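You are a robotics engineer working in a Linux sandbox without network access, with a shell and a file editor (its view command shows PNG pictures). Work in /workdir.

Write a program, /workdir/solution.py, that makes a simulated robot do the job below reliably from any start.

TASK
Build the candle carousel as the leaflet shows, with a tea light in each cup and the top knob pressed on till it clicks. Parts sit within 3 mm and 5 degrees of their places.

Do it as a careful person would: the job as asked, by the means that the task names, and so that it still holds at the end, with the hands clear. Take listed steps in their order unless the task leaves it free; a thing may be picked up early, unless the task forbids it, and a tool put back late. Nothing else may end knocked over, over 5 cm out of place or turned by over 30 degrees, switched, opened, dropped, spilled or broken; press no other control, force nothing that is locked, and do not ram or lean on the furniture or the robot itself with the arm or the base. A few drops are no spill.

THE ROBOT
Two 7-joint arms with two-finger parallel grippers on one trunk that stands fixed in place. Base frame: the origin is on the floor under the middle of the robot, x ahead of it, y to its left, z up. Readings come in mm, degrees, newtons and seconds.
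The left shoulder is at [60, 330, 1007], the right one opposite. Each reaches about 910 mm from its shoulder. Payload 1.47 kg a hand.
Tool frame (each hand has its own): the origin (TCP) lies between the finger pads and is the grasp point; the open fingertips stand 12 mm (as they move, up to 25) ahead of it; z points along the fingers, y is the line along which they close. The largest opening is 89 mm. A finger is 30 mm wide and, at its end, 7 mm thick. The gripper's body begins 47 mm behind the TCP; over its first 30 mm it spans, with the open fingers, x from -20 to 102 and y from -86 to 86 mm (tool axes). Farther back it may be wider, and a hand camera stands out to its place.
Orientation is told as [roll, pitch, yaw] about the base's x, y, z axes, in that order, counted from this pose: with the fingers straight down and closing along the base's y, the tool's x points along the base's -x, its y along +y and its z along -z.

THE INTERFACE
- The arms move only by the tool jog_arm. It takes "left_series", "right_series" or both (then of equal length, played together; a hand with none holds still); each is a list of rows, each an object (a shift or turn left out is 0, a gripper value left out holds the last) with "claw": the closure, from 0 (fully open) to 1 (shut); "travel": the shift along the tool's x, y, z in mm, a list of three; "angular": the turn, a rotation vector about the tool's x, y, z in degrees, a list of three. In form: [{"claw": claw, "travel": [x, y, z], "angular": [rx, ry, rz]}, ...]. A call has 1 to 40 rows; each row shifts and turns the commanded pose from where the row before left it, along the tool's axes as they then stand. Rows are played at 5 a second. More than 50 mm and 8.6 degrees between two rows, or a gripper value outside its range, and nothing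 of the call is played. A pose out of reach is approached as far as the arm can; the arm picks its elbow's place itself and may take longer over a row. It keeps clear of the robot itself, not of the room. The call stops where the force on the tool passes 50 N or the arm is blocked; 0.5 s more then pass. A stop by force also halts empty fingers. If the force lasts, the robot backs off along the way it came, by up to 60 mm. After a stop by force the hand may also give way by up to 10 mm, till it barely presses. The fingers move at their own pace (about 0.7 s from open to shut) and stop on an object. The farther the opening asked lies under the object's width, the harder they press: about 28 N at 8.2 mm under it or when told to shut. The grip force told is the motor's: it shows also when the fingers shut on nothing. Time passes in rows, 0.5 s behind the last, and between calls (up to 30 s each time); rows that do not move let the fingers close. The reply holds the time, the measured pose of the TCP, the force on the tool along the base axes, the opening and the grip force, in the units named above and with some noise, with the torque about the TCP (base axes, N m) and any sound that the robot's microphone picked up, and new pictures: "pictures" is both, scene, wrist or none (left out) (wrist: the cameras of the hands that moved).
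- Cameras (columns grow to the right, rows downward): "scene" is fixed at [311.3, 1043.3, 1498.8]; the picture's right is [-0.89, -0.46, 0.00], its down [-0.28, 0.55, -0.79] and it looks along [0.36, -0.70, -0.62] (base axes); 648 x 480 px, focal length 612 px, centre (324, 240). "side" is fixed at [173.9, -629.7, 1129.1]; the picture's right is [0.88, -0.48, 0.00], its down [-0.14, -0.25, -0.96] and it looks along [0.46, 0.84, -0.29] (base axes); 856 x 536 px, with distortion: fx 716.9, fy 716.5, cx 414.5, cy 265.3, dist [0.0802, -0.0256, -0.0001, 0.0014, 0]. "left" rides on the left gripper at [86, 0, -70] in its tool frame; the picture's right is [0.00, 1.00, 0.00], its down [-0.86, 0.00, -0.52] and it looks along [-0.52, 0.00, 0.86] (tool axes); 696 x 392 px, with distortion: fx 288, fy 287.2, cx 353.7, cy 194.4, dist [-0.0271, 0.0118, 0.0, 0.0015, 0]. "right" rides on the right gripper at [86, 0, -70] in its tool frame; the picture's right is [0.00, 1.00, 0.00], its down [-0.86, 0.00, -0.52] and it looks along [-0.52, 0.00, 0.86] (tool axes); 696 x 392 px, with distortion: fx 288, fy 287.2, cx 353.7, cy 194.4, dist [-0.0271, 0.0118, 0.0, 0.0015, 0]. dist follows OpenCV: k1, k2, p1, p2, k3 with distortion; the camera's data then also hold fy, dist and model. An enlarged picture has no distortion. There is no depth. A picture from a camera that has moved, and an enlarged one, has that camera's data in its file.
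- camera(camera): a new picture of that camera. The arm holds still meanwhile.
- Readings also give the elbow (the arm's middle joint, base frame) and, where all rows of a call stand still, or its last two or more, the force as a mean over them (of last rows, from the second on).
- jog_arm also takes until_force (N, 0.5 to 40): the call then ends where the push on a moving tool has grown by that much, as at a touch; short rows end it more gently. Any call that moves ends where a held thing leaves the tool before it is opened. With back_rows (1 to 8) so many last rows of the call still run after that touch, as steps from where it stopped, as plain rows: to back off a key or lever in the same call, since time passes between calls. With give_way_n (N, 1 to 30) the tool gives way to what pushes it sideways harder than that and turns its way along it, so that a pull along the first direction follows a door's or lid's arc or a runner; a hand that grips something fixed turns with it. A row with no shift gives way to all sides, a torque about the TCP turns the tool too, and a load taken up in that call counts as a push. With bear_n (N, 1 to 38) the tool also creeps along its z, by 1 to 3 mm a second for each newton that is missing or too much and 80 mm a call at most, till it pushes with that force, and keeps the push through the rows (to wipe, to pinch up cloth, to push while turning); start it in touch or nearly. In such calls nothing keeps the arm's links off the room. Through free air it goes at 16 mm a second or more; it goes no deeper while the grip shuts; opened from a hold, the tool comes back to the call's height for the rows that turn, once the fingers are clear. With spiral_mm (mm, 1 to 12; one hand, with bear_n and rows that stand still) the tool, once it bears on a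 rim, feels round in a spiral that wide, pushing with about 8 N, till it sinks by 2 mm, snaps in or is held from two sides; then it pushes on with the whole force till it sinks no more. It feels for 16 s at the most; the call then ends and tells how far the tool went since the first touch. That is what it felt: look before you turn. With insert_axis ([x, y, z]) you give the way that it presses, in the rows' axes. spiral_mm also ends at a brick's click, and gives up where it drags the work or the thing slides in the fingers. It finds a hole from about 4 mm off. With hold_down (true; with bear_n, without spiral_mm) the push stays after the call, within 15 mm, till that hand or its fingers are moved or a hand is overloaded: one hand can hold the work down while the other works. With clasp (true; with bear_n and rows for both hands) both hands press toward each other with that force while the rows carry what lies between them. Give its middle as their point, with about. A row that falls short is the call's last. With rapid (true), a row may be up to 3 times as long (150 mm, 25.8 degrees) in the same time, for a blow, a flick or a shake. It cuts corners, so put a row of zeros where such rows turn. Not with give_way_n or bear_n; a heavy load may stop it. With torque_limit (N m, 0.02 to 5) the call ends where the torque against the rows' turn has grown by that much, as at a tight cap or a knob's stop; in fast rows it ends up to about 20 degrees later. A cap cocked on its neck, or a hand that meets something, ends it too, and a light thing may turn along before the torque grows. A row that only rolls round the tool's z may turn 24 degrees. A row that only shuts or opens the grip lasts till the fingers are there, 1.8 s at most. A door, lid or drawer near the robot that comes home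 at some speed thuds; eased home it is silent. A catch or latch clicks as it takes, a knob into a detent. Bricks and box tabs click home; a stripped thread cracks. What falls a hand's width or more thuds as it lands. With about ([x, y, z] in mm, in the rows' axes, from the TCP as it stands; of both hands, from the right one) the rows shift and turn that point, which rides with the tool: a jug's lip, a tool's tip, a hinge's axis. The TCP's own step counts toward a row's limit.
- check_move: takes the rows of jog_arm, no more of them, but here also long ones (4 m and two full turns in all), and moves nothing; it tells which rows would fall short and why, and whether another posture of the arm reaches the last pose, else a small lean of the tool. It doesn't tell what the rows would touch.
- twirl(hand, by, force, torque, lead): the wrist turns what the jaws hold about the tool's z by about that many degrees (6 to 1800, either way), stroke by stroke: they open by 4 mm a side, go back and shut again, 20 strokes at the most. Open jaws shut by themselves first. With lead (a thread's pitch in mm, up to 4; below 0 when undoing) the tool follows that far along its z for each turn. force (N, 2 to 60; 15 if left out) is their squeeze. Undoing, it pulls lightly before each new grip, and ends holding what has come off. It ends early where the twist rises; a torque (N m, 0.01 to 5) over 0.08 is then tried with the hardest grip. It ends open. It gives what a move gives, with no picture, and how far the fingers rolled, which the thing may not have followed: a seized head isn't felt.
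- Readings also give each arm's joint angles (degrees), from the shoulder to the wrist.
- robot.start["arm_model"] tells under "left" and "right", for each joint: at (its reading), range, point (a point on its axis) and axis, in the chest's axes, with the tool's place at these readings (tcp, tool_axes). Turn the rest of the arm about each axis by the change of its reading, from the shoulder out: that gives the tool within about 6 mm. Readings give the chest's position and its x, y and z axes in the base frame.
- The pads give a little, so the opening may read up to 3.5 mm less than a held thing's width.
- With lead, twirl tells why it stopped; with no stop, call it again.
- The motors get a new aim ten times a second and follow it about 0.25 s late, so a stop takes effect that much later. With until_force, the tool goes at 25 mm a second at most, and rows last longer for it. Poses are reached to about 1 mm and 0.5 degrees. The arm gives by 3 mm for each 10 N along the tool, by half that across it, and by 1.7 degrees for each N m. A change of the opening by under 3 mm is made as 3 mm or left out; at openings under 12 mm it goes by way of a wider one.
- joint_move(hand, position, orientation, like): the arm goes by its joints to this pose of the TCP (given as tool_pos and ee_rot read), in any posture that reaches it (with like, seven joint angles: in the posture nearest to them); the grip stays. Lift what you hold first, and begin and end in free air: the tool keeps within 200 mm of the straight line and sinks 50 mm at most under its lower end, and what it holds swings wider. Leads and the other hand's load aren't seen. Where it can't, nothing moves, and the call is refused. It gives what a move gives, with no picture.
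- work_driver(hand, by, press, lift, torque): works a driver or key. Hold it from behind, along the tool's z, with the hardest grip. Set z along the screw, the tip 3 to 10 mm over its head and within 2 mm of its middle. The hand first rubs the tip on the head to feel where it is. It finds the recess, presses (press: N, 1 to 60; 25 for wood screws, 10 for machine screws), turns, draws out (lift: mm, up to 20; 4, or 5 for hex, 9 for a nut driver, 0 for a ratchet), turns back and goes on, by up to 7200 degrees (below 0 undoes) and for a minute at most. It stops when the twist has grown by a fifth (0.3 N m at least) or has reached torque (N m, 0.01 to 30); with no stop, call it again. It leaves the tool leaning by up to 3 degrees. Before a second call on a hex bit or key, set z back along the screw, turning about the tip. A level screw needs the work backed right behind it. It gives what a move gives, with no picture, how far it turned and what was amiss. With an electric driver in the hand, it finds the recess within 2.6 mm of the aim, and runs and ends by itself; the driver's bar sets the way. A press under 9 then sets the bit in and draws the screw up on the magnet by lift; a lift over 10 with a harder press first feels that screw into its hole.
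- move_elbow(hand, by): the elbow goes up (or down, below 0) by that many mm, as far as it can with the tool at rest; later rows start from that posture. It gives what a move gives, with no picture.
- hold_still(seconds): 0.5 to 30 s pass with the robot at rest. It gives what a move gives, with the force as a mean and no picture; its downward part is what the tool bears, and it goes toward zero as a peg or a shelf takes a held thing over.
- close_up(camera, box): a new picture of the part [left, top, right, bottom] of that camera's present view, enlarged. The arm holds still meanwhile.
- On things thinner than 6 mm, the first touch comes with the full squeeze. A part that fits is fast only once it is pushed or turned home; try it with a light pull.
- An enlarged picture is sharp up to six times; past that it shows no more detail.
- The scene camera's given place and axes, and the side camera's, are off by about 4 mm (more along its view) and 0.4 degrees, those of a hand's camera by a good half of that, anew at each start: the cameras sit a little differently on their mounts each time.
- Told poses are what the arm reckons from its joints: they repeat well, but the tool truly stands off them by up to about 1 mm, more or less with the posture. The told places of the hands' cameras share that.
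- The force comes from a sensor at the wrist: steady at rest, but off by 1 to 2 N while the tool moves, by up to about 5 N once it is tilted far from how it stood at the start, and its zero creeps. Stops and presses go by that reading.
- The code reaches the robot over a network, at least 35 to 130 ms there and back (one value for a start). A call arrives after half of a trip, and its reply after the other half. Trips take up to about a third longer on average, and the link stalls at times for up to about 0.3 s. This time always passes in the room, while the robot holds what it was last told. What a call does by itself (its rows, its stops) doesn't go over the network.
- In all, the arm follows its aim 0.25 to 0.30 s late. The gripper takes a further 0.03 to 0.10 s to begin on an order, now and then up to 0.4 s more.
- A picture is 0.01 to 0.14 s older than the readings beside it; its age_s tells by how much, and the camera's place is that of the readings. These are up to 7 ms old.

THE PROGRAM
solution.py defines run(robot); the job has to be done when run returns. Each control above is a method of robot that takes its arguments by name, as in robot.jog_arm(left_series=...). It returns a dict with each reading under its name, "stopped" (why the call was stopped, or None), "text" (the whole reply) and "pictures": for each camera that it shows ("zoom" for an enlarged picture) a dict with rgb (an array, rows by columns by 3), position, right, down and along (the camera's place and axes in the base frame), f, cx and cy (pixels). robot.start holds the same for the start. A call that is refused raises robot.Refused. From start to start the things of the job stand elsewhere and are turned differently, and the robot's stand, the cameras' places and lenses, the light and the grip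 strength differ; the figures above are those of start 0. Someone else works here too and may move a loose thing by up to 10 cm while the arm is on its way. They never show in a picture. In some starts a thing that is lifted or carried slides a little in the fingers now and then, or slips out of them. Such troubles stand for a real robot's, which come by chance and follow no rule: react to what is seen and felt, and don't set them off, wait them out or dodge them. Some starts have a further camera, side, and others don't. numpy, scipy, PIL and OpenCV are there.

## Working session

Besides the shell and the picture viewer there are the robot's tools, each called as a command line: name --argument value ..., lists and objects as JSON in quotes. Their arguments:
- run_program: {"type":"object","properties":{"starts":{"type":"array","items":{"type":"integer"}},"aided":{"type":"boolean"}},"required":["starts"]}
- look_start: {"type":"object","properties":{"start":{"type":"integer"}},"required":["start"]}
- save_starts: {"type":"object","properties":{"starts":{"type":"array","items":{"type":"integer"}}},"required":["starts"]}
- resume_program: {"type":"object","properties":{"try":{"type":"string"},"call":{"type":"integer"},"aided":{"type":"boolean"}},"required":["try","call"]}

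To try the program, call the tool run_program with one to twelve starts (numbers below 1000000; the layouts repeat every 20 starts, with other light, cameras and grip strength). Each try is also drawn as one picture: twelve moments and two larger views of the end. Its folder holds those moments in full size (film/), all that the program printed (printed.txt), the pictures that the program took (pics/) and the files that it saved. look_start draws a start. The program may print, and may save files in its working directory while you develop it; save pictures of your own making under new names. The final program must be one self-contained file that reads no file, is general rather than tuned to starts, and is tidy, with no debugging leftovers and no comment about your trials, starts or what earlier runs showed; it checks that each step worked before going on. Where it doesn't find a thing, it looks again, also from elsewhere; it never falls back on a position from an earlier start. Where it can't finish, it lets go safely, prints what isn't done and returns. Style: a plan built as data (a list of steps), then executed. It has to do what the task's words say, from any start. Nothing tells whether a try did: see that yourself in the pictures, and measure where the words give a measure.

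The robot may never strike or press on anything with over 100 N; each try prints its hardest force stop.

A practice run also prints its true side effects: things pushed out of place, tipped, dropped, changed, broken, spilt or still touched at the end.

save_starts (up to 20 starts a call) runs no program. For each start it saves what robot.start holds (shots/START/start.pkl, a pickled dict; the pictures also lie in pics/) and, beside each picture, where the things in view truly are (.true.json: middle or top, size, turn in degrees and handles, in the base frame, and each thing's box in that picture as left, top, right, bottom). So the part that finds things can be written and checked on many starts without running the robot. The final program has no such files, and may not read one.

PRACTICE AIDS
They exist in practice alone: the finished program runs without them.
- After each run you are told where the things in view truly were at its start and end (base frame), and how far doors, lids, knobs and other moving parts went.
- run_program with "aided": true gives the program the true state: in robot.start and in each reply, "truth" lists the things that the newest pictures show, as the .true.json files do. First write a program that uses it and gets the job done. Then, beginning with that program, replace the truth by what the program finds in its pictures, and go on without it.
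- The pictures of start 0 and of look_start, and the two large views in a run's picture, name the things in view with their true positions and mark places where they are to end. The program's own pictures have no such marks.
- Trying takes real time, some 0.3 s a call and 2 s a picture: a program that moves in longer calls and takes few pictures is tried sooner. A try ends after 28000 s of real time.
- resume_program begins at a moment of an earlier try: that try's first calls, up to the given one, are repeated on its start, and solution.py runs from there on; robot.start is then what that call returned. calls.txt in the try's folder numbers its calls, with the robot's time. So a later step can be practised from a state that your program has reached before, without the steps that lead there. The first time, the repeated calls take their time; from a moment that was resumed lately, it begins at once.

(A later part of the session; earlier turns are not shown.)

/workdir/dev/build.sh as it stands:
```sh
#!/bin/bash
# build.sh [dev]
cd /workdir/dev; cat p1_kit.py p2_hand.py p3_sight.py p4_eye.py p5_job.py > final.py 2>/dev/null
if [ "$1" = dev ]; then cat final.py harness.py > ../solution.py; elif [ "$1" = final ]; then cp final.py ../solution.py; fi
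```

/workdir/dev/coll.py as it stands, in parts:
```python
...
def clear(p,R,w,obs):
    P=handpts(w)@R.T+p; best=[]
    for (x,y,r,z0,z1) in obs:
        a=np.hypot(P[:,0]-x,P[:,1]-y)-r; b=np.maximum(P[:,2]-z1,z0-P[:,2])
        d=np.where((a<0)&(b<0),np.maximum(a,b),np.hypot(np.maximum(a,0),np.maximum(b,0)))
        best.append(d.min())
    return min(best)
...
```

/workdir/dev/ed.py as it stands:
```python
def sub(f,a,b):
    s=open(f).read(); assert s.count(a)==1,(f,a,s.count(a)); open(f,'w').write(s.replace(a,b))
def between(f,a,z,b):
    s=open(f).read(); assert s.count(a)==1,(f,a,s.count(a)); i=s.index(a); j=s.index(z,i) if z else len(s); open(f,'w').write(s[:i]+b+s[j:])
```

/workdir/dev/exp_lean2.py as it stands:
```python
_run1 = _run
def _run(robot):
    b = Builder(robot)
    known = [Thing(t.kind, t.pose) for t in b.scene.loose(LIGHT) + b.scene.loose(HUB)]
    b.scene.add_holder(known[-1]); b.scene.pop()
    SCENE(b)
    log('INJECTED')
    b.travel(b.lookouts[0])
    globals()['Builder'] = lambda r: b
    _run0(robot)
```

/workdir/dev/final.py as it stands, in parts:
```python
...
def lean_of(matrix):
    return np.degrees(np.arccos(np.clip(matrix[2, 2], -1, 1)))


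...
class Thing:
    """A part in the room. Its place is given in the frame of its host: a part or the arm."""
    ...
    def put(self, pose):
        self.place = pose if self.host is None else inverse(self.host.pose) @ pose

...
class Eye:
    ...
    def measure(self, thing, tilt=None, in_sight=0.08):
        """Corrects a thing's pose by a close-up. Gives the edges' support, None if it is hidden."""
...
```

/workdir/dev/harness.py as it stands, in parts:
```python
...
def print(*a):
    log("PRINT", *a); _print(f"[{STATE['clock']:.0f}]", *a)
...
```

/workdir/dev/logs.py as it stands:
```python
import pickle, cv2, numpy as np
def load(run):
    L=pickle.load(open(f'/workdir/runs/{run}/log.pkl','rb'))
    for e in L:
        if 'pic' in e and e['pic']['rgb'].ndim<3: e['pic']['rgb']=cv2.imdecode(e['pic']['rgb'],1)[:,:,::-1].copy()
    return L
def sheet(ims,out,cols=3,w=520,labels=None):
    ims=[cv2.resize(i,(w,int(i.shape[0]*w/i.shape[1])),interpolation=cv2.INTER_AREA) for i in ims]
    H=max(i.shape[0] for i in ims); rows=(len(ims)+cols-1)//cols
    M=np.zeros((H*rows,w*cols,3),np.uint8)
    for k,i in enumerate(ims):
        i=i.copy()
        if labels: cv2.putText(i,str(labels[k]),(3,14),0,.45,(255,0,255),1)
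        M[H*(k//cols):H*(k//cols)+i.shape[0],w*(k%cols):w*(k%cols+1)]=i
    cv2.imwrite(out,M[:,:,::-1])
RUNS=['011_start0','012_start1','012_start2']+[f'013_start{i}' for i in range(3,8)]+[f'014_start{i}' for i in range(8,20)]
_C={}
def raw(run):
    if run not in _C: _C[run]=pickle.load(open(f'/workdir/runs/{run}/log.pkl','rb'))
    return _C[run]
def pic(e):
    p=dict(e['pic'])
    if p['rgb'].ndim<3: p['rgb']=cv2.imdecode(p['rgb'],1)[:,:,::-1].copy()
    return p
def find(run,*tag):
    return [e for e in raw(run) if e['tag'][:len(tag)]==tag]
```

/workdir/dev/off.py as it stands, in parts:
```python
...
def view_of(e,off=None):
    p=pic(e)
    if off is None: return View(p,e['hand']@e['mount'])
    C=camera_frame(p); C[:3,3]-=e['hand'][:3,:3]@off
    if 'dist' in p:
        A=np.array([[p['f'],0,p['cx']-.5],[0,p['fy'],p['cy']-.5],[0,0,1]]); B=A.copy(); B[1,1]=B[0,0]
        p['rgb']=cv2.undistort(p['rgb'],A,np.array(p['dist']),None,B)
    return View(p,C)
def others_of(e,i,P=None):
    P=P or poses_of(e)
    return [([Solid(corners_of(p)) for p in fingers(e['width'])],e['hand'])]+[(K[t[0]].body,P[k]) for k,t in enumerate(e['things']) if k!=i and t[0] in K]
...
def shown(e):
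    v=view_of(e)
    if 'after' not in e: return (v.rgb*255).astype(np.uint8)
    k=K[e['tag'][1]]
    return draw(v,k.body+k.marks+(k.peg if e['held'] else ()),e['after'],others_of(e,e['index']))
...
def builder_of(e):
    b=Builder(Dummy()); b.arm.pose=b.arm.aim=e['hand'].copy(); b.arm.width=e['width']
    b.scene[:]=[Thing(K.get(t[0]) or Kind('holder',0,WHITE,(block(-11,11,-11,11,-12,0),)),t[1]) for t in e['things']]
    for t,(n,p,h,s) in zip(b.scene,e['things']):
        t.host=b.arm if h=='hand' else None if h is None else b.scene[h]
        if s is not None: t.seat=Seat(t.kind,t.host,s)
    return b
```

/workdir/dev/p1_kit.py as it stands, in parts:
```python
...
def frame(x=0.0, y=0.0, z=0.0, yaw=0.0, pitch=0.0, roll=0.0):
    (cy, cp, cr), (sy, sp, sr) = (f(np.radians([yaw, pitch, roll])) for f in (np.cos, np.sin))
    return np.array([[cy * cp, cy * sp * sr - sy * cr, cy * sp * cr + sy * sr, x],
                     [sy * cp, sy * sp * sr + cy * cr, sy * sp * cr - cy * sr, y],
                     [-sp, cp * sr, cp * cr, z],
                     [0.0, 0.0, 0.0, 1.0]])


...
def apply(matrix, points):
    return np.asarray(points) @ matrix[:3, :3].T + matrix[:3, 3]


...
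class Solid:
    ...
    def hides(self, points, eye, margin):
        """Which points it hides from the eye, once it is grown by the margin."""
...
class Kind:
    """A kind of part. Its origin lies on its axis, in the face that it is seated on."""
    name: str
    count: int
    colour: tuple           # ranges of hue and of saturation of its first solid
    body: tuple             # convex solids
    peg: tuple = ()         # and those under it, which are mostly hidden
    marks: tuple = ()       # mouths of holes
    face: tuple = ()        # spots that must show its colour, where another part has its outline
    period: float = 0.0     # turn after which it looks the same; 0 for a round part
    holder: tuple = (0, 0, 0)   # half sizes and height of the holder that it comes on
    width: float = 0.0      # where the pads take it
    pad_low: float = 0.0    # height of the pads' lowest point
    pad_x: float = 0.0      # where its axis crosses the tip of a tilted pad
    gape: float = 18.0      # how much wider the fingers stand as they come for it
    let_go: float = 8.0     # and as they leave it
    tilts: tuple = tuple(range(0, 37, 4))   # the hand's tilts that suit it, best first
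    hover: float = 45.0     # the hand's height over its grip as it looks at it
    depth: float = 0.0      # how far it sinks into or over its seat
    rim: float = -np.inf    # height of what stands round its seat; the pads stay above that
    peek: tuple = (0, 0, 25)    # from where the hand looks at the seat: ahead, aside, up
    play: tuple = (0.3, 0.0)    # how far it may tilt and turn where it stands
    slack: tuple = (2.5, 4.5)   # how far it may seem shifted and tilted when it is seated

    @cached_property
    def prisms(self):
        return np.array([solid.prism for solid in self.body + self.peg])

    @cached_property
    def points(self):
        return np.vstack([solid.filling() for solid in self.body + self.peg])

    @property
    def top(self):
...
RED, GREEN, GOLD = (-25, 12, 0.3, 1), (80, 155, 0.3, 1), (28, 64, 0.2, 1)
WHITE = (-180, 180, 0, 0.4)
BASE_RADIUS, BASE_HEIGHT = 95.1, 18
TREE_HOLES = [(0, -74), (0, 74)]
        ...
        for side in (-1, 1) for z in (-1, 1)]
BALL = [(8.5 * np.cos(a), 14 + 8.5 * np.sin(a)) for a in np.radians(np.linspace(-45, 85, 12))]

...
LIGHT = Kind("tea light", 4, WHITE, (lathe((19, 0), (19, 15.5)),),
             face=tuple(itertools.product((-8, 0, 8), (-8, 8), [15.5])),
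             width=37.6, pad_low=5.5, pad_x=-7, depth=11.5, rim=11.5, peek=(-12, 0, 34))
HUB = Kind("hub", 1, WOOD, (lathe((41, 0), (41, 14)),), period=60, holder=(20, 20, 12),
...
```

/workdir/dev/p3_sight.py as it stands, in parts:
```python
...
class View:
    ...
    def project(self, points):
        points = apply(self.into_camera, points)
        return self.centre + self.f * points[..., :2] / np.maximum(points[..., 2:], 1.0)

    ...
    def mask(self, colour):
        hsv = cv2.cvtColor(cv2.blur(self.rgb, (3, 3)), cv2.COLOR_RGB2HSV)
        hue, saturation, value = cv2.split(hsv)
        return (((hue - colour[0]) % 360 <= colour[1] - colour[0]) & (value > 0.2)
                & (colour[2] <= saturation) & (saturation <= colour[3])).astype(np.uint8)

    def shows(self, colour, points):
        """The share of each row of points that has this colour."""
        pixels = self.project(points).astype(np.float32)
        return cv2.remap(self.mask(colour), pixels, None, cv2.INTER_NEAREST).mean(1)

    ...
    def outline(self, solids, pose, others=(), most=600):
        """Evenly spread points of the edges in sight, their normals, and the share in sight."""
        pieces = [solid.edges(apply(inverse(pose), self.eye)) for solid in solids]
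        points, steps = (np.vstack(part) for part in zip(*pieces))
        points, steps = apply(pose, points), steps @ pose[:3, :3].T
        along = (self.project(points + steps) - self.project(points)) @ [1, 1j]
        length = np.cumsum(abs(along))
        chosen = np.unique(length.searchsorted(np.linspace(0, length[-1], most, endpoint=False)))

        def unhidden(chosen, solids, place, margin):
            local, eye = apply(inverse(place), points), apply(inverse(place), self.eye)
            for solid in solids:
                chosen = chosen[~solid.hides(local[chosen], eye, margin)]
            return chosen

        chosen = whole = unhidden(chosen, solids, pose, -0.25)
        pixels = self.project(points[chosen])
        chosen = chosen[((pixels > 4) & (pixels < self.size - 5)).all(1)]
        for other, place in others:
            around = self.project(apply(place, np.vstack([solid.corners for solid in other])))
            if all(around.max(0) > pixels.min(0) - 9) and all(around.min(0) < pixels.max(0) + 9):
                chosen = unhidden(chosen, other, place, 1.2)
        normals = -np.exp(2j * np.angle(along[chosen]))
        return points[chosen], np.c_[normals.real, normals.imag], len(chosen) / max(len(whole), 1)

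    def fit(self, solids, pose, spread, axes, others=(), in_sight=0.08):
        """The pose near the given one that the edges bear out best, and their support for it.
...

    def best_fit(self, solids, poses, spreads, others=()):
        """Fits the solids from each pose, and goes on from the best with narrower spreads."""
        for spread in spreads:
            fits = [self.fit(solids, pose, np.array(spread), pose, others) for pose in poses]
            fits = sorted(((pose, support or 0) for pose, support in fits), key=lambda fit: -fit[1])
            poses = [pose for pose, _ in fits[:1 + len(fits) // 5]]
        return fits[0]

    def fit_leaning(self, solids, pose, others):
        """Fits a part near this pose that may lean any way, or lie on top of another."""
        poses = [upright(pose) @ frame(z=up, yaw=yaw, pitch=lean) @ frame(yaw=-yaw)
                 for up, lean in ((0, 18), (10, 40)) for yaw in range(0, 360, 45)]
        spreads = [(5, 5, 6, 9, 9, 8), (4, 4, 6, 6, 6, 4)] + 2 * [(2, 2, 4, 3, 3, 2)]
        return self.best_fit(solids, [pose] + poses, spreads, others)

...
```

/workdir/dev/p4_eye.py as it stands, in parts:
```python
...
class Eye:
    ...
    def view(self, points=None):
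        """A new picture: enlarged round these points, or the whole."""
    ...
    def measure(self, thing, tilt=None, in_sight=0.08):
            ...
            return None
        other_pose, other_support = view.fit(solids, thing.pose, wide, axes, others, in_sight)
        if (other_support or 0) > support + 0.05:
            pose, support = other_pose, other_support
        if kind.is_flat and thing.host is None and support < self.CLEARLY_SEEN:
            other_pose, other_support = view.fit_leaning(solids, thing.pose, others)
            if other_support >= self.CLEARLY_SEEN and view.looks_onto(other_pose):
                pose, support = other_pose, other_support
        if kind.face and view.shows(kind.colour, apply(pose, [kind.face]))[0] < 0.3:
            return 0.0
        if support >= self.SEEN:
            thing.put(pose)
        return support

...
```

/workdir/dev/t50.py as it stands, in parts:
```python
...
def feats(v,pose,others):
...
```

```bash
cd /workdir/dev; cat > t51.py <<'E'
from off import *
import matplotlib
E
cat > t51.py <<'E'
from off import *
R=pickle.load(open('/tmp/feats.pkl','rb'))
ghost={('031_start76',i) for i in (30,32,55,56,57,58,104,105,106,107,129,176,207)}
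rows=[]
for r in R:
    top,side=r[7]; t=top[top[:,3]>0]; s=side[side[:,3]>0]
    lab='neg' if r[2]=='neg' or r[:2] in ghost else 'pos'
    if len(t)<4: continue
    both=np.vstack([t,s])
    gold=lambda a,th:(((a[:,0]>20)&(a[:,0]<70)&(a[:,1]>th)&(a[:,2]>.2)).mean() if len(a) else 0)
    rows.append((lab,r[0],r[1],r[3],r[5],r[6],len(t),np.percentile(t[:,1],90),np.percentile(t[:,1],90)-np.percentile(t[:,1],10),gold(t,.3),gold(both,.45),np.median(t[:,2]),np.median(t[:,1])))
for lab in ('pos','neg'):
    X=np.array([r[4:] for r in rows if r[0]==lab]); print(lab,len(X))
    for n,c in zip('q lean n s90 srange goldtop goldboth v smed'.split(),X.T): print('  ',n,np.percentile(c,[0,1,5,25,50,75,95,99,100]))
print('pos worst'); 
for r in sorted([r for r in rows if r[0]=='pos'],key=lambda r:-r[8])[:16]: print(r[:4],np.array(r[4:]))
print('neg worst')
for r in sorted([r for r in rows if r[0]=='neg'],key=lambda r:r[8])[:40]: print(r[:4],np.array(r[4:]))
E
python t51.py
```

```text
pos 1240
   q [0.36 0.57 0.59 0.62 0.67 0.72 0.85 0.86 0.89]
   lean [ 0.01  0.06  0.13  0.24  0.35  0.85  1.43  5.83 49.78]
   n [ 4. 54. 54. 54. 54. 54. 54. 54. 54.]
   s90 [0.   0.01 0.02 0.06 0.1  0.24 0.33 0.38 0.95]
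   srange [0.   0.   0.01 0.01 0.02 0.15 0.22 0.25 0.82]
   goldtop [0.   0.   0.   0.   0.   0.   0.19 0.46 1.  ]
   goldboth [0.   0.   0.   0.   0.   0.1  0.2  0.23 0.44]
   v [0.43 0.55 0.61 0.73 0.83 0.91 0.99 1.   1.  ]
   smed [0.   0.   0.02 0.05 0.08 0.15 0.24 0.29 0.37]
neg 126
   q [0.41 0.41 0.42 0.56 0.68 0.71 0.86 0.87 0.87]
   lean [ 0.04  0.05  0.11  0.28  0.65  0.97 25.4  46.47 49.99]
   n [11.  13.  29.5 54.  54.  54.  54.  54.  54. ]
   s90 [0.02 0.02 0.05 0.88 0.97 0.98 0.98 0.99 0.99]
   srange [0.   0.   0.01 0.68 0.73 0.82 0.94 0.97 0.97]
   goldtop [0.   0.   0.   0.26 0.7  0.81 0.92 0.94 0.94]
   goldboth [0.06 0.08 0.12 0.28 0.55 0.67 0.73 0.75 0.75]
   v [0.64 0.64 0.79 0.88 0.93 0.98 1.   1.   1.  ]
   smed [0.   0.   0.01 0.09 0.43 0.56 0.61 0.63 0.63]
pos worst
('pos', '021_start57', 101, 'search') [ 0.44  0.07 54.    0.95  0.82  0.3   0.23  0.98  0.15]
('pos', '026_start75', 199, 'check') [ 0.72  0.84 52.    0.59  0.52  0.    0.13  0.9   0.08]
('pos', '027_start79', 123, 'pick') [ 0.64  0.63 54.    0.35  0.3   0.2   0.    0.65  0.2 ]
('pos', '021_start52', 102, 'pick') [ 0.59  0.88 54.    0.38  0.28  0.15  0.    0.43  0.21]
('pos', '027_start87', 104, 'pick') [ 0.65  0.54 54.    0.37  0.27  0.15  0.    0.57  0.19]
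('pos', '025_start66', 102, 'pick') [ 0.67  1.04 54.    0.35  0.27  0.13  0.    0.65  0.19]
('pos', '026_start71', 118, 'pick') [ 0.63  0.74 54.    0.36  0.26  0.31  0.    0.65  0.23]
('pos', '027_start79', 130, 'pick') [ 0.66  0.59 54.    0.33  0.26  0.13  0.    0.73  0.17]
('pos', '021_start52', 95, 'pick') [ 0.6   0.47 54.    0.34  0.26  0.2   0.    0.54  0.22]
('pos', '027_start80', 96, 'pick') [ 0.62  0.78 54.    0.34  0.26  0.19  0.    0.64  0.19]
('pos', '021_start52', 88, 'pick') [ 0.59  0.28 54.    0.31  0.26  0.13  0.    0.48  0.24]
('pos', '026_start70', 106, 'approach') [ 0.69  1.04 54.    0.3   0.25  0.11  0.21  0.59  0.22]
('pos', '021_start51', 123, 'pick') [ 0.61  0.6  54.    0.33  0.25  0.11  0.    0.7   0.18]
('pos', '026_start70', 98, 'pick') [ 0.62  0.39 54.    0.3   0.25  0.11  0.    0.63  0.18]
('pos', '025_start65', 97, 'pick') [ 0.61  0.52 54.    0.28  0.25  0.09  0.    0.74  0.16]
('pos', '021_start55', 98, 'pick') [ 0.64  0.47 54.    0.37  0.25  0.39  0.    0.61  0.25]
neg worst
('neg', '021_start51', 106, 'lean') [ 0.87  0.13 54.    0.06  0.    0.    0.11  0.97  0.06]
('neg', '021_start51', 106, 'up') [ 0.86  1.25 54.    0.06  0.    0.    0.06  0.97  0.06]
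('neg', '021_start51', 106, 'up') [ 0.85  1.12 54.    0.06  0.    0.    0.08  0.97  0.06]
('neg', '031_start76', 20, 'up') [ 0.86  1.12 54.    0.02  0.01  0.    0.11  0.92  0.02]
('neg', '031_start76', 20, 'up') [ 0.86  0.93 54.    0.02  0.01  0.    0.11  0.92  0.02]
('neg', '021_start56', 115, 'up') [ 0.87  0.69 54.    0.02  0.01  0.    0.12  0.91  0.02]
('neg', '021_start56', 115, 'up') [ 0.87  0.81 54.    0.02  0.01  0.    0.12  0.91  0.02]
('neg', '021_start56', 115, 'lean') [ 0.87  0.32 54.    0.02  0.01  0.    0.12  0.91  0.02]
('neg', '031_start76', 20, 'lean') [ 0.87  0.45 54.    0.02  0.01  0.    0.11  0.92  0.02]
('neg', '025_start62', 64, 'lean') [ 0.84 19.52 11.    0.16  0.03  0.    0.4   0.95  0.14]
('neg', '031_start76', 19, 'lean') [ 0.81 20.69 13.    0.04  0.04  0.    0.4   1.    0.01]
('neg', '031_start76', 207, 'search') [ 0.6  25.51 19.    0.14  0.05  0.    0.37  0.98  0.1 ]
('neg', '021_start57', 85, 'lean') [ 0.57 20.4  27.    0.19  0.05  0.    0.35  0.97  0.15]
('neg', '031_start76', 192, 'lean') [ 0.56 25.06 22.    0.13  0.06  0.    0.33  1.    0.09]
('neg', '026_start75', 73, 'lean') [ 0.81 19.37 13.    0.16  0.06  0.    0.53  0.99  0.13]
('neg', '031_start76', 41, 'lean') [ 0.73 19.72 15.    0.09  0.09  0.    0.35  1.    0.02]
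('neg', '031_start76', 90, 'up') [ 0.53  0.21 54.    0.16  0.1   0.09  0.28  0.98  0.09]
('neg', '031_start76', 192, 'up') [ 0.53  0.29 54.    0.16  0.11  0.09  0.28  1.    0.07]
('neg', '031_start76', 17, 'lean') [ 0.63 36.72 54.    0.54  0.23  0.93  0.62  0.92  0.44]
('neg', '031_start76', 221, 'lean') [ 0.63 36.72 54.    0.55  0.24  0.93  0.65  0.86  0.45]
('neg', '031_start76', 114, 'lean') [ 0.63 36.6  54.    0.55  0.24  0.91  0.63  0.87  0.44]
('neg', '031_start76', 221, 'up') [ 0.51  0.25 54.    0.56  0.24  0.94  0.55  0.86  0.43]
('neg', '031_start76', 114, 'up') [ 0.51  0.27 54.    0.56  0.24  0.94  0.55  0.87  0.43]
('neg', '031_start76', 17, 'up') [ 0.53  0.77 54.    0.56  0.25  0.93  0.48  0.92  0.43]
('neg', '031_start76', 91, 'lean') [ 0.57 14.64 37.    0.52  0.32  0.46  0.36  0.97  0.28]
('neg', '031_start76', 17, 'up') [ 0.62  0.88 54.    0.86  0.55  0.93  0.56  0.92  0.43]
('neg', '031_start76', 114, 'up') [ 0.63  0.45 54.    0.86  0.56  0.89  0.58  0.87  0.43]
('neg', '031_start76', 221, 'up') [ 0.63  0.35 54.    0.87  0.56  0.94  0.62  0.86  0.45]
('neg', '031_start76', 176, 'check') [ 0.57 30.48 54.    0.97  0.59  0.91  0.66  0.86  0.56]
('neg', '031_start76', 18, 'lean') [ 0.63 12.96 45.    0.91  0.67  0.69  0.4   0.96  0.38]
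('neg', '027_start76', 58, 'lean') [ 0.74  0.92 54.    0.97  0.68  0.85  0.71  0.91  0.61]
('neg', '031_start76', 18, 'up') [ 0.57  0.97 45.    0.91  0.68  0.69  0.31  0.96  0.39]
('neg', '031_start76', 18, 'up') [ 0.58  0.65 45.    0.91  0.68  0.69  0.31  0.96  0.39]
('neg', '025_start69', 57, 'up') [ 0.71  0.28 54.    0.97  0.68  0.87  0.73  0.84  0.63]
('neg', '025_start69', 57, 'up') [ 0.69  0.06 54.    0.97  0.68  0.87  0.73  0.84  0.63]
('neg', '025_start69', 57, 'lean') [ 0.73  0.95 54.    0.97  0.68  0.87  0.71  0.84  0.62]
('neg', '027_start76', 58, 'up') [ 0.72  0.28 54.    0.98  0.68  0.87  0.71  0.91  0.62]
('neg', '027_start76', 58, 'up') [ 0.73  0.44 54.    0.98  0.68  0.87  0.71  0.91  0.62]
('neg', '027_start81', 57, 'up') [ 0.68  0.23 54.    0.97  0.69  0.85  0.73  0.77  0.61]
('neg', '027_start81', 57, 'up') [ 0.68  0.29 54.    0.97  0.69  0.85  0.73  0.77  0.61]
```

```bash
cd /workdir/dev; cat > t51.py <<'E'
from off import *
R=pickle.load(open('/tmp/feats.pkl','rb'))
ghost={('031_start76',i) for i in (30,32,55,56,57,58,104,105,106,107,129,176,207)}|{('021_start57',101)}
true={('021_start51',106),('031_start76',20),('021_start56',115)}
for th in (.4,.45,.5,.55,.6):
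  P,N=[],[]
  for r in R:
    top,side=r[7]; lab='pos' if r[:2] in true else 'neg' if r[2]=='neg' or r[:2] in ghost else 'pos'
    t=top[top[:,3]>0] if lab=='pos' else top
    g=((t[:,0]>15)&(t[:,0]<70)&(t[:,1]>th)&(t[:,2]>.2)).sum()
    (P if lab=='pos' else N).append((int(g),r[0][-7:],r[1],r[3],round(r[5],2)))
  print(th,'pos',sorted(P)[-5:]); print('   neg',sorted(N)[:9])
E
python t51.py
cat > s.py <<'E'
from off import *
sheet([shown(raw(r)[i]) for r,i in (('031_start76',90),('031_start76',192),('031_start76',17),('021_start57',101),('026_start75',199),('021_start55',98))],'/tmp/a.png',cols=3,w=600)
E
python s.py
```

```text
0.4 pos [(4, 'start49', 96, 'pick', 0.65), (5, 'start50', 123, 'pick', 0.65), (5, 'start67', 119, 'pick', 0.67), (6, 'start85', 119, 'pick', 0.6), (7, 'start50', 130, 'pick', 0.67)]
   neg [(0, 'start57', 85, 'lean', 0.57), (0, 'start62', 64, 'lean', 0.84), (0, 'start67', 66, 'lean', 0.91), (0, 'start75', 73, 'lean', 0.81), (0, 'start76', 19, 'lean', 0.81), (0, 'start76', 116, 'lean', 0.92), (0, 'start76', 192, 'lean', 0.56), (0, 'start76', 207, 'search', 0.6), (1, 'start76', 41, 'lean', 0.73)]
0.45 pos [(0, 'start87', 104, 'pick', 0.65), (0, 'start87', 105, 'approach', 0.7), (0, 'start87', 108, 'place', 0.85), (0, 'start87', 174, 'check', 0.85), (2, 'start50', 123, 'pick', 0.65)]
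   neg [(0, 'start57', 85, 'lean', 0.57), (0, 'start62', 64, 'lean', 0.84), (0, 'start67', 66, 'lean', 0.91), (0, 'start75', 73, 'lean', 0.81), (0, 'start76', 19, 'lean', 0.81), (0, 'start76', 116, 'lean', 0.92), (0, 'start76', 192, 'lean', 0.56), (0, 'start76', 207, 'search', 0.6), (1, 'start76', 41, 'lean', 0.73)]
0.5 pos [(0, 'start87', 103, 'pick', 0.68), (0, 'start87', 104, 'pick', 0.65), (0, 'start87', 105, 'approach', 0.7), (0, 'start87', 108, 'place', 0.85), (0, 'start87', 174, 'check', 0.85)]
   neg [(0, 'start57', 85, 'lean', 0.57), (0, 'start62', 64, 'lean', 0.84), (0, 'start67', 66, 'lean', 0.91), (0, 'start75', 73, 'lean', 0.81), (0, 'start76', 19, 'lean', 0.81), (0, 'start76', 41, 'lean', 0.73), (0, 'start76', 116, 'lean', 0.92), (0, 'start76', 192, 'lean', 0.56), (0, 'start76', 207, 'search', 0.6)]
0.55 pos [(0, 'start87', 103, 'pick', 0.68), (0, 'start87', 104, 'pick', 0.65), (0, 'start87', 105, 'approach', 0.7), (0, 'start87', 108, 'place', 0.85), (0, 'start87', 174, 'check', 0.85)]
   neg [(0, 'start57', 85, 'lean', 0.57), (0, 'start62', 64, 'lean', 0.84), (0, 'start67', 66, 'lean', 0.91), (0, 'start75', 73, 'lean', 0.81), (0, 'start76', 19, 'lean', 0.81), (0, 'start76', 41, 'lean', 0.73), (0, 'start76', 116, 'lean', 0.92), (0, 'start76', 192, 'lean', 0.56), (0, 'start76', 207, 'search', 0.6)]
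0.6 pos [(0, 'start87', 103, 'pick', 0.68), (0, 'start87', 104, 'pick', 0.65), (0, 'start87', 105, 'approach', 0.7), (0, 'start87', 108, 'place', 0.85), (0, 'start87', 174, 'check', 0.85)]
   neg [(0, 'start57', 85, 'lean', 0.57), (0, 'start62', 64, 'lean', 0.84), (0, 'start67', 66, 'lean', 0.91), (0, 'start75', 73, 'lean', 0.81), (0, 'start76', 19, 'lean', 0.81), (0, 'start76', 41, 'lean', 0.73), (0, 'start76', 116, 'lean', 0.92), (0, 'start76', 192, 'lean', 0.56), (0, 'start76', 207, 'search', 0.6)]
```

View /tmp/a.png

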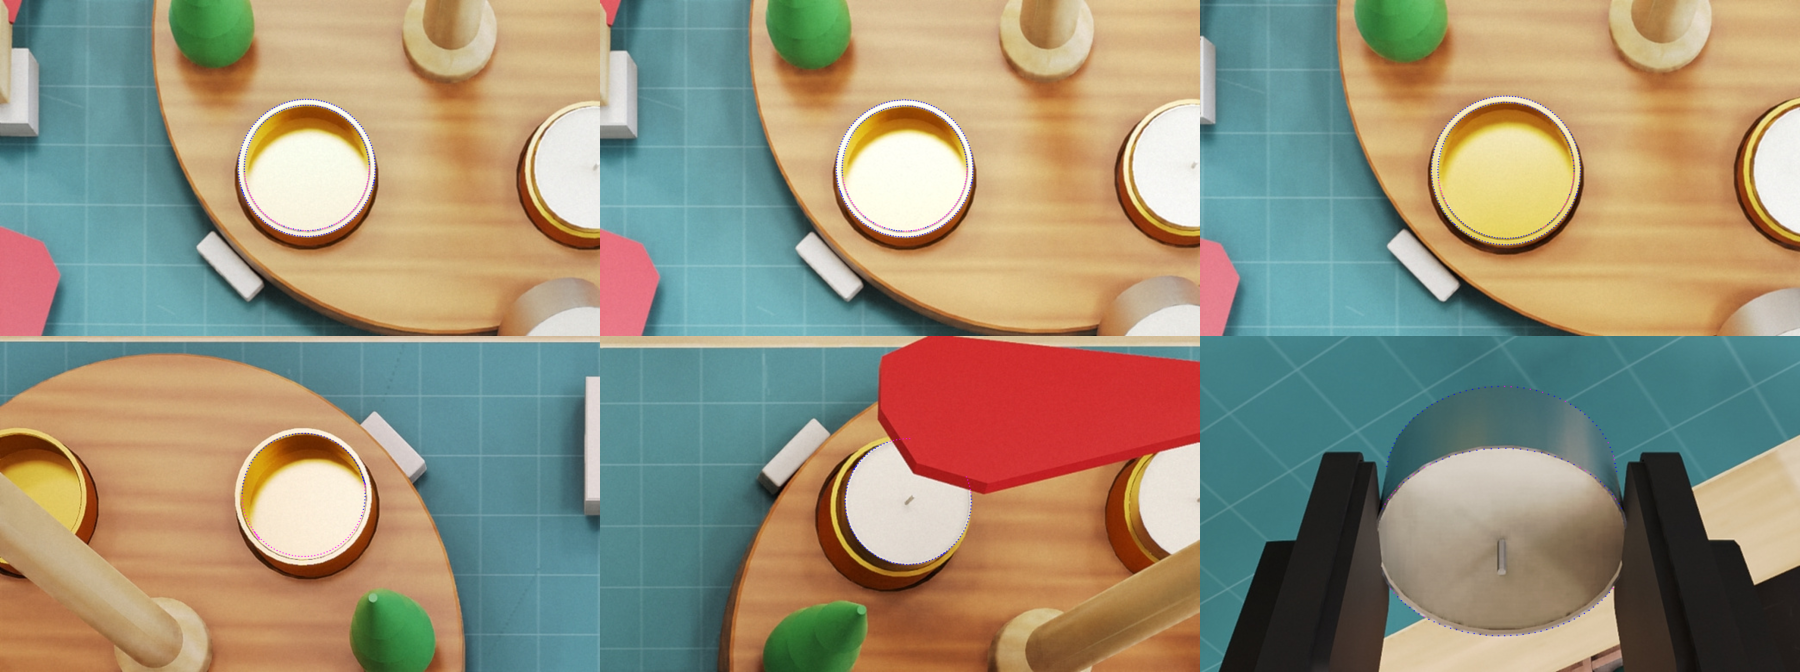

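```bash
cd /workdir/dev; mkdir -p keep/v31; cp p?_*.py keep/v31/; cat > e1.py <<'E'
from ed import *
sub('p1_kit.py','''    face: tuple = ()        # spots that must show its colour, where another part has its outline
''','')
sub('p1_kit.py','''             face=tuple(itertools.product((-8, 0, 8), (-8, 8), [15.5])),
''','')
sub('p1_kit.py','''WHITE = (-180, 180, 0, 0.4)
''','''WHITE, BRASS = (-180, 180, 0, 0.4), (15, 70, 0.55, 1)
''')
sub('p1_kit.py','''BALL = [''','''WAX = [apply(frame(yaw=yaw), (r, 0, 15.5)) for r in (6, 12, 16.5) for yaw in range(0, 360, 20)]
BALL = [''')
between('p3_sight.py','    def shows(self, colour, points):','    @cached_property\n    def edges','''    def unhidden(self, points, chosen, others, margin=1.2):
        """Of the chosen points, those that none of these solids in their places hides."""
        for solids, place in others:
            local, eye = apply(inverse(place), points), apply(inverse(place), self.eye)
            for solid in solids:
                chosen = chosen[~solid.hides(local[chosen], eye, margin)]
        return chosen

    def shows_wax(self, pose, others):
        """Tells a tea light from an empty cup, which has its outline and may glare as white."""
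        spots = apply(pose, WAX)
        chosen = self.unhidden(spots, np.arange(len(spots)), others)
        pixels = self.project(spots[None]).astype(np.float32)
        white, brass = (cv2.remap(self.mask(colour), pixels, None, cv2.INTER_NEAREST)[0, chosen]
                        for colour in (WHITE, BRASS))
        return white.sum() > len(chosen) / 3 and brass.sum() < 2

''')
between('p3_sight.py','''
        def unhidden(chosen, solids, place, margin):''','        pixels = self.project(points[chosen])','''        chosen = whole = self.unhidden(points, chosen, [(solids, pose)], -0.25)
''')
sub('p3_sight.py','chosen = unhidden(chosen, other, place, 1.2)','chosen = self.unhidden(points, chosen, [(other, place)])')
sub('p3_sight.py','''            fits = [self.fit(solids, pose, np.array(spread), pose, others) for pose in poses]''','''            fits = [self.fit(solids, pose, np.array(spread), pose, others, 0.6) for pose in poses]''')
sub('p4_eye.py','''        if kind.face and view.shows(kind.colour, apply(pose, [kind.face]))[0] < 0.3:''','''        if kind is LIGHT and not view.shows_wax(pose, others):''')
E
cat ed.py; python e1.py; ./build.sh; diff keep/v31/p3_sight.py p3_sight.py
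```

```text
def sub(f,a,b):
    s=open(f).read(); assert s.count(a)==1,(f,a,s.count(a)); open(f,'w').write(s.replace(a,b))
def between(f,a,z,b):
    s=open(f).read(); assert s.count(a)==1,(f,a,s.count(a)); i=s.index(a); j=s.index(z,i) if z else len(s); open(f,'w').write(s[:i]+b+s[j:])
46,49c46,61
<     def shows(self, colour, points):
<         """The share of each row of points that has this colour."""
<         pixels = self.project(points).astype(np.float32)
<         return cv2.remap(self.mask(colour), pixels, None, cv2.INTER_NEAREST).mean(1)
---
>     def unhidden(self, points, chosen, others, margin=1.2):
>         """Of the chosen points, those that none of these solids in their places hides."""
>         for solids, place in others:
>             local, eye = apply(inverse(place), points), apply(inverse(place), self.eye)
>             for solid in solids:
>                 chosen = chosen[~solid.hides(local[chosen], eye, margin)]
>         return chosen
> 
>     def shows_wax(self, pose, others):
>         """Tells a tea light from an empty cup, which has its outline and may glare as white."""
>         spots = apply(pose, WAX)
>         chosen = self.unhidden(spots, np.arange(len(spots)), others)
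>         pixels = self.project(spots[None]).astype(np.float32)
>         white, brass = (cv2.remap(self.mask(colour), pixels, None, cv2.INTER_NEAREST)[0, chosen]
>                         for colour in (WHITE, BRASS))
>         return white.sum() > len(chosen) / 3 and brass.sum() < 2
78,85c90
< 
<         def unhidden(chosen, solids, place, margin):
<             local, eye = apply(inverse(place), points), apply(inverse(place), self.eye)
<             for solid in solids:
<                 chosen = chosen[~solid.hides(local[chosen], eye, margin)]
<             return chosen
< 
<         chosen = whole = unhidden(chosen, solids, pose, -0.25)
---
>         chosen = whole = self.unhidden(points, chosen, [(solids, pose)], -0.25)
91c96
<                 chosen = unhidden(chosen, other, place, 1.2)
---
>                 chosen = self.unhidden(points, chosen, [(other, place)])
126c131
<             fits = [self.fit(solids, pose, np.array(spread), pose, others) for pose in poses]
---
>             fits = [self.fit(solids, pose, np.array(spread), pose, others, 0.6) for pose in poses]
```

```bash
cd /workdir/dev; grep -n "shows_wax\|in_sight\|0.6) for" p3_sight.py p4_eye.py; grep -n "WAX\|BRASS" p1_kit.py; python -c "import final"
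```

```text
p3_sight.py:54:    def shows_wax(self, pose, others):
p3_sight.py:100:    def fit(self, solids, pose, spread, axes, others=(), in_sight=0.08):
p3_sight.py:111:            if share < in_sight:
p3_sight.py:131:            fits = [self.fit(solids, pose, np.array(spread), pose, others, 0.6) for pose in poses]
p4_eye.py:49:    def measure(self, thing, tilt=None, in_sight=0.08):
p4_eye.py:64:        pose, support = view.fit(solids, thing.pose, spread, axes, others, in_sight)
p4_eye.py:67:        other_pose, other_support = view.fit(solids, thing.pose, wide, axes, others, in_sight)
p4_eye.py:74:        if kind is LIGHT and not view.shows_wax(pose, others):
p4_eye.py:97:        supports = [self.measure(part, 2 if part.seat else None, in_sight=0.5) for part in parts]
p4_eye.py:148:                support = self.measure(thing, in_sight=0.25) or 0
214:WHITE, BRASS = (-180, 180, 0, 0.4), (15, 70, 0.55, 1)
221:WAX = [apply(frame(yaw=yaw), (r, 0, 15.5)) for r in (6, 12, 16.5) for yaw in range(0, 360, 20)]
```

```bash
cd /workdir/dev; cat > e2.py <<'E'
from ed import *
between('p3_sight.py','    def best_fit(','    def fit_leaning','''    def best_fit(self, solids, poses, spreads, **options):
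        """Fits the solids from each pose, and goes on from the best with narrower spreads."""
        for spread in spreads:
            fits = [self.fit(solids, pose, np.array(spread), pose, **options) for pose in poses]
            fits = sorted(((pose, support or 0) for pose, support in fits), key=lambda fit: -fit[1])
            poses = [pose for pose, _ in fits[:1 + len(fits) // 5]]
        return fits[0]

''')
sub('p3_sight.py','return self.best_fit(solids, [pose] + poses, spreads, others)','return self.best_fit(solids, [pose] + poses, spreads, others=others, in_sight=0.6)')
E
python e2.py; ./build.sh
cat > t52.py <<'E'
from off import *
import logs
from multiprocessing import Pool
R=pickle.load(open('/tmp/feats.pkl','rb'))
ghost={('031_start76',i) for i in (30,32,55,56,57,58,104,105,106,107,129,176,207)}|{('021_start57',101)}
true={('021_start51',106),('031_start76',20),('021_start56',115)}
jobs={}
for r in R: jobs.setdefault(r[0],{})[r[1]]=r[2]
def one(run):
    L=raw(run); out=[]
    for i,lab in jobs[run].items():
        e=L[i]; v=view_of(e)
        if lab=='pos' and (run,i) not in ghost and e['q']>.55 and lean_of(e['after'])<6:
            out.append(('pos',run,i,e['tag'][0],bool(v.shows_wax(e['after'],others_of(e,e['index']))))); continue
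        b=builder_of(e); b.eye.view=lambda p=None:v
        if lab=='pos':
            t=b.scene[e['index']] if e['index'] is not None else Thing(LIGHT,e['before']); t.put(e['before'])
            q=b.eye.measure(t,in_sight=.25) or 0
            out.append(('neg' if (run,i) in ghost else 'pos',run,i,e['tag'][0],q>=.36,round(float(q),2),round(lean_of(t.pose))))
        else:
            for d in ((0,0,1.5),(0,0,5),(-3,2,5)):
                t=Thing(LIGHT,e['after']@frame(*d)); q=b.eye.measure(t,in_sight=.25) or 0
                out.append(('pos' if (run,i) in true else 'neg',run,i,'cup',q>=.36,round(float(q),2),round(lean_of(t.pose))))
    logs._C.clear(); return out
with Pool(2) as pool: O=sum(pool.map(one,sorted(jobs),1),[])
print(Counter((o[0],bool(o[4])) for o in O))
for o in O:
    if (o[0]=='pos')!=bool(o[4]): print(o)
E
time python t52.py 2>&1 | tail -30
```

```text
Counter({('pos', True): 1247, ('neg', False): 124, ('neg', True): 1, ('pos', False): 1})
('neg', '025_start67', 66, 'cup', np.True_, 0.62, 56)
('pos', '027_start78', 18, 'search', np.False_, 0.36, 0)
real	2m43.401s
user	3m31.414s
sys	0m1.534s
```

```bash
cd /workdir/dev; (echo "_run0 = _run"; cat exp_lean.py exp_lean2.py; echo "SCENE = scene_two") > /tmp/x.py; python mkresume.py 027_start76 79 /tmp/x.py; tail -3 ../solution.py; cat mkresume.py | head -40
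```

```text
call 235
    globals()['Builder'] = lambda r: b
    _run0(robot)
SCENE = scene_two
"""mkresume.py RUN LOGINDEX [extra.py]: solution.py that restores the scene of that log entry and goes on with the plan."""
import sys,pickle,base64,subprocess,numpy as np
from logs import raw
run,i=sys.argv[1],int(sys.argv[2]); L=raw(run); e=L[i]
s0=pickle.load(open('/workdir/shots/0/start.pkl','rb'))
import glob,json,os
n=int(run.split('start')[1]); p=f'/workdir/shots/{n}/start.pkl'
s=pickle.load(open(p,'rb'))
lens={k:v for k,v in s['pictures']['left'].items() if k!='rgb'}
data=dict(things=e['things'],mount=e['mount'],lens=lens,shape=s['pictures']['left']['rgb'].shape,start={k:s[k] for k in ('arm_model','chest position','chest axes','right_joint angles')})
subprocess.run(['./build.sh','dev'])
code=f'''
import base64
DATA = pickle.loads(base64.b64decode({base64.b64encode(pickle.dumps(data))!r}))
def restored(robot):
    r = dict(robot.hold_still(seconds=0.5)); r.update(DATA['start'])
    r['pictures'] = dict(left=dict(DATA['lens'], rgb=np.zeros(DATA['shape'], np.uint8))); robot.start = r
    b = _Builder(robot); b.eye.mount = DATA['mount']
    K = {{k.name: k for k in (BASE,) + LEAFLET}}
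    b.scene[:] = [Thing(K.get(t[0]) or Kind('holder', 0, WHITE, (block(-11, 11, -11, 11, -12, 0),)), t[1]) for t in DATA['things']]
    for t, (n, p, h, s) in zip(b.scene, DATA['things']):
        t.host = b.arm if h == 'hand' else None if h is None else b.scene[h]
        if s is not None: t.seat = Seat(t.kind, t.host, s)
    b.park = b.calibrate = lambda step: None
    return b
_Builder, Builder = Builder, restored
'''
if len(sys.argv)>3: code+=open(sys.argv[3]).read()
open('/workdir/solution.py','a').write(code)
print('call',e['n'])
```

resume_program --try "027_start76" --call 235

```text
start 76: the program ran to its end; ended at 1206 s after 574 calls; force stops 0; side effects: none; picture: runs/032_start76/film.png
truly, at the start (base frame, mm): carousel post middle [795.0, 95.0, 823.0], turned -90.0 degrees; wooden tree middle [795.0, 17.0, 760.0], turned -90.0 degrees; wooden tree middle [795.0, -47.0, 760.0], turned -90.0 degrees; candle cup middle [705.0, 100.0, 732.0], turned -90.0 degrees; tea light middle [615.0, 100.0, 734.0], turned -90.0 degrees; candle cup middle [705.0, 25.0, 732.0], turned -90.0 degrees; tea light middle [615.0, 25.0, 734.0], turned -90.0 degrees; candle cup middle [705.0, -50.0, 732.0], turned -90.0 degrees; tea light middle [615.0, -50.0, 734.0], turned -90.0 degrees; candle cup middle [705.0, -125.0, 732.0], turned -90.0 degrees; tea light middle [615.0, -125.0, 734.0], turned -90.0 degrees; fan hub middle [695.0, 605.0, 745.0], turned -90.0 degrees; fan blade middle [618.0, 395.0, 742.0], turned 0.0 degrees; fan blade middle [618.0, 463.0, 742.0], turned 0.0 degrees; fan blade middle [618.0, 531.0, 742.0], turned 0.0 degrees; fan blade middle [748.0, 395.0, 742.0], turned 0.0 degrees
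truly, at the end (base frame, mm): carousel post middle [726.0, 250.0, 827.0], turned -78.0 degrees; wooden tree middle [726.0, 176.0, 766.0], turned -52.0 degrees; wooden tree middle [725.0, 325.0, 766.0], turned -83.0 degrees; candle cup middle [771.0, 206.0, 745.0], turned 31.0 degrees; tea light middle [772.0, 206.0, 748.0], turned -67.0 degrees; candle cup middle [771.0, 296.0, 745.0], turned -47.0 degrees; tea light middle [772.0, 296.0, 748.0], turned -2.0 degrees; candle cup middle [681.0, 205.0, 745.0], turned -59.0 degrees; tea light middle [682.0, 205.0, 748.0], turned -52.0 degrees; candle cup middle [681.0, 296.0, 745.0], turned -40.0 degrees; tea light middle [681.0, 295.0, 748.0], turned -67.0 degrees; fan hub middle [726.0, 250.0, 906.0], turned -146.0 degrees; fan blade middle [664.0, 281.0, 915.0], turned 154.0 degrees; fan blade middle [669.0, 212.0, 915.0], turned -146.0 degrees; fan blade middle [721.0, 319.0, 915.0], turned 94.0 degrees; fan blade middle [787.0, 220.0, 915.0], turned -26.0 degrees
[782] fit tea light 4: no tea light is found that the hand has room to take
[1206] The carousel is built, and its knob has clicked.
```

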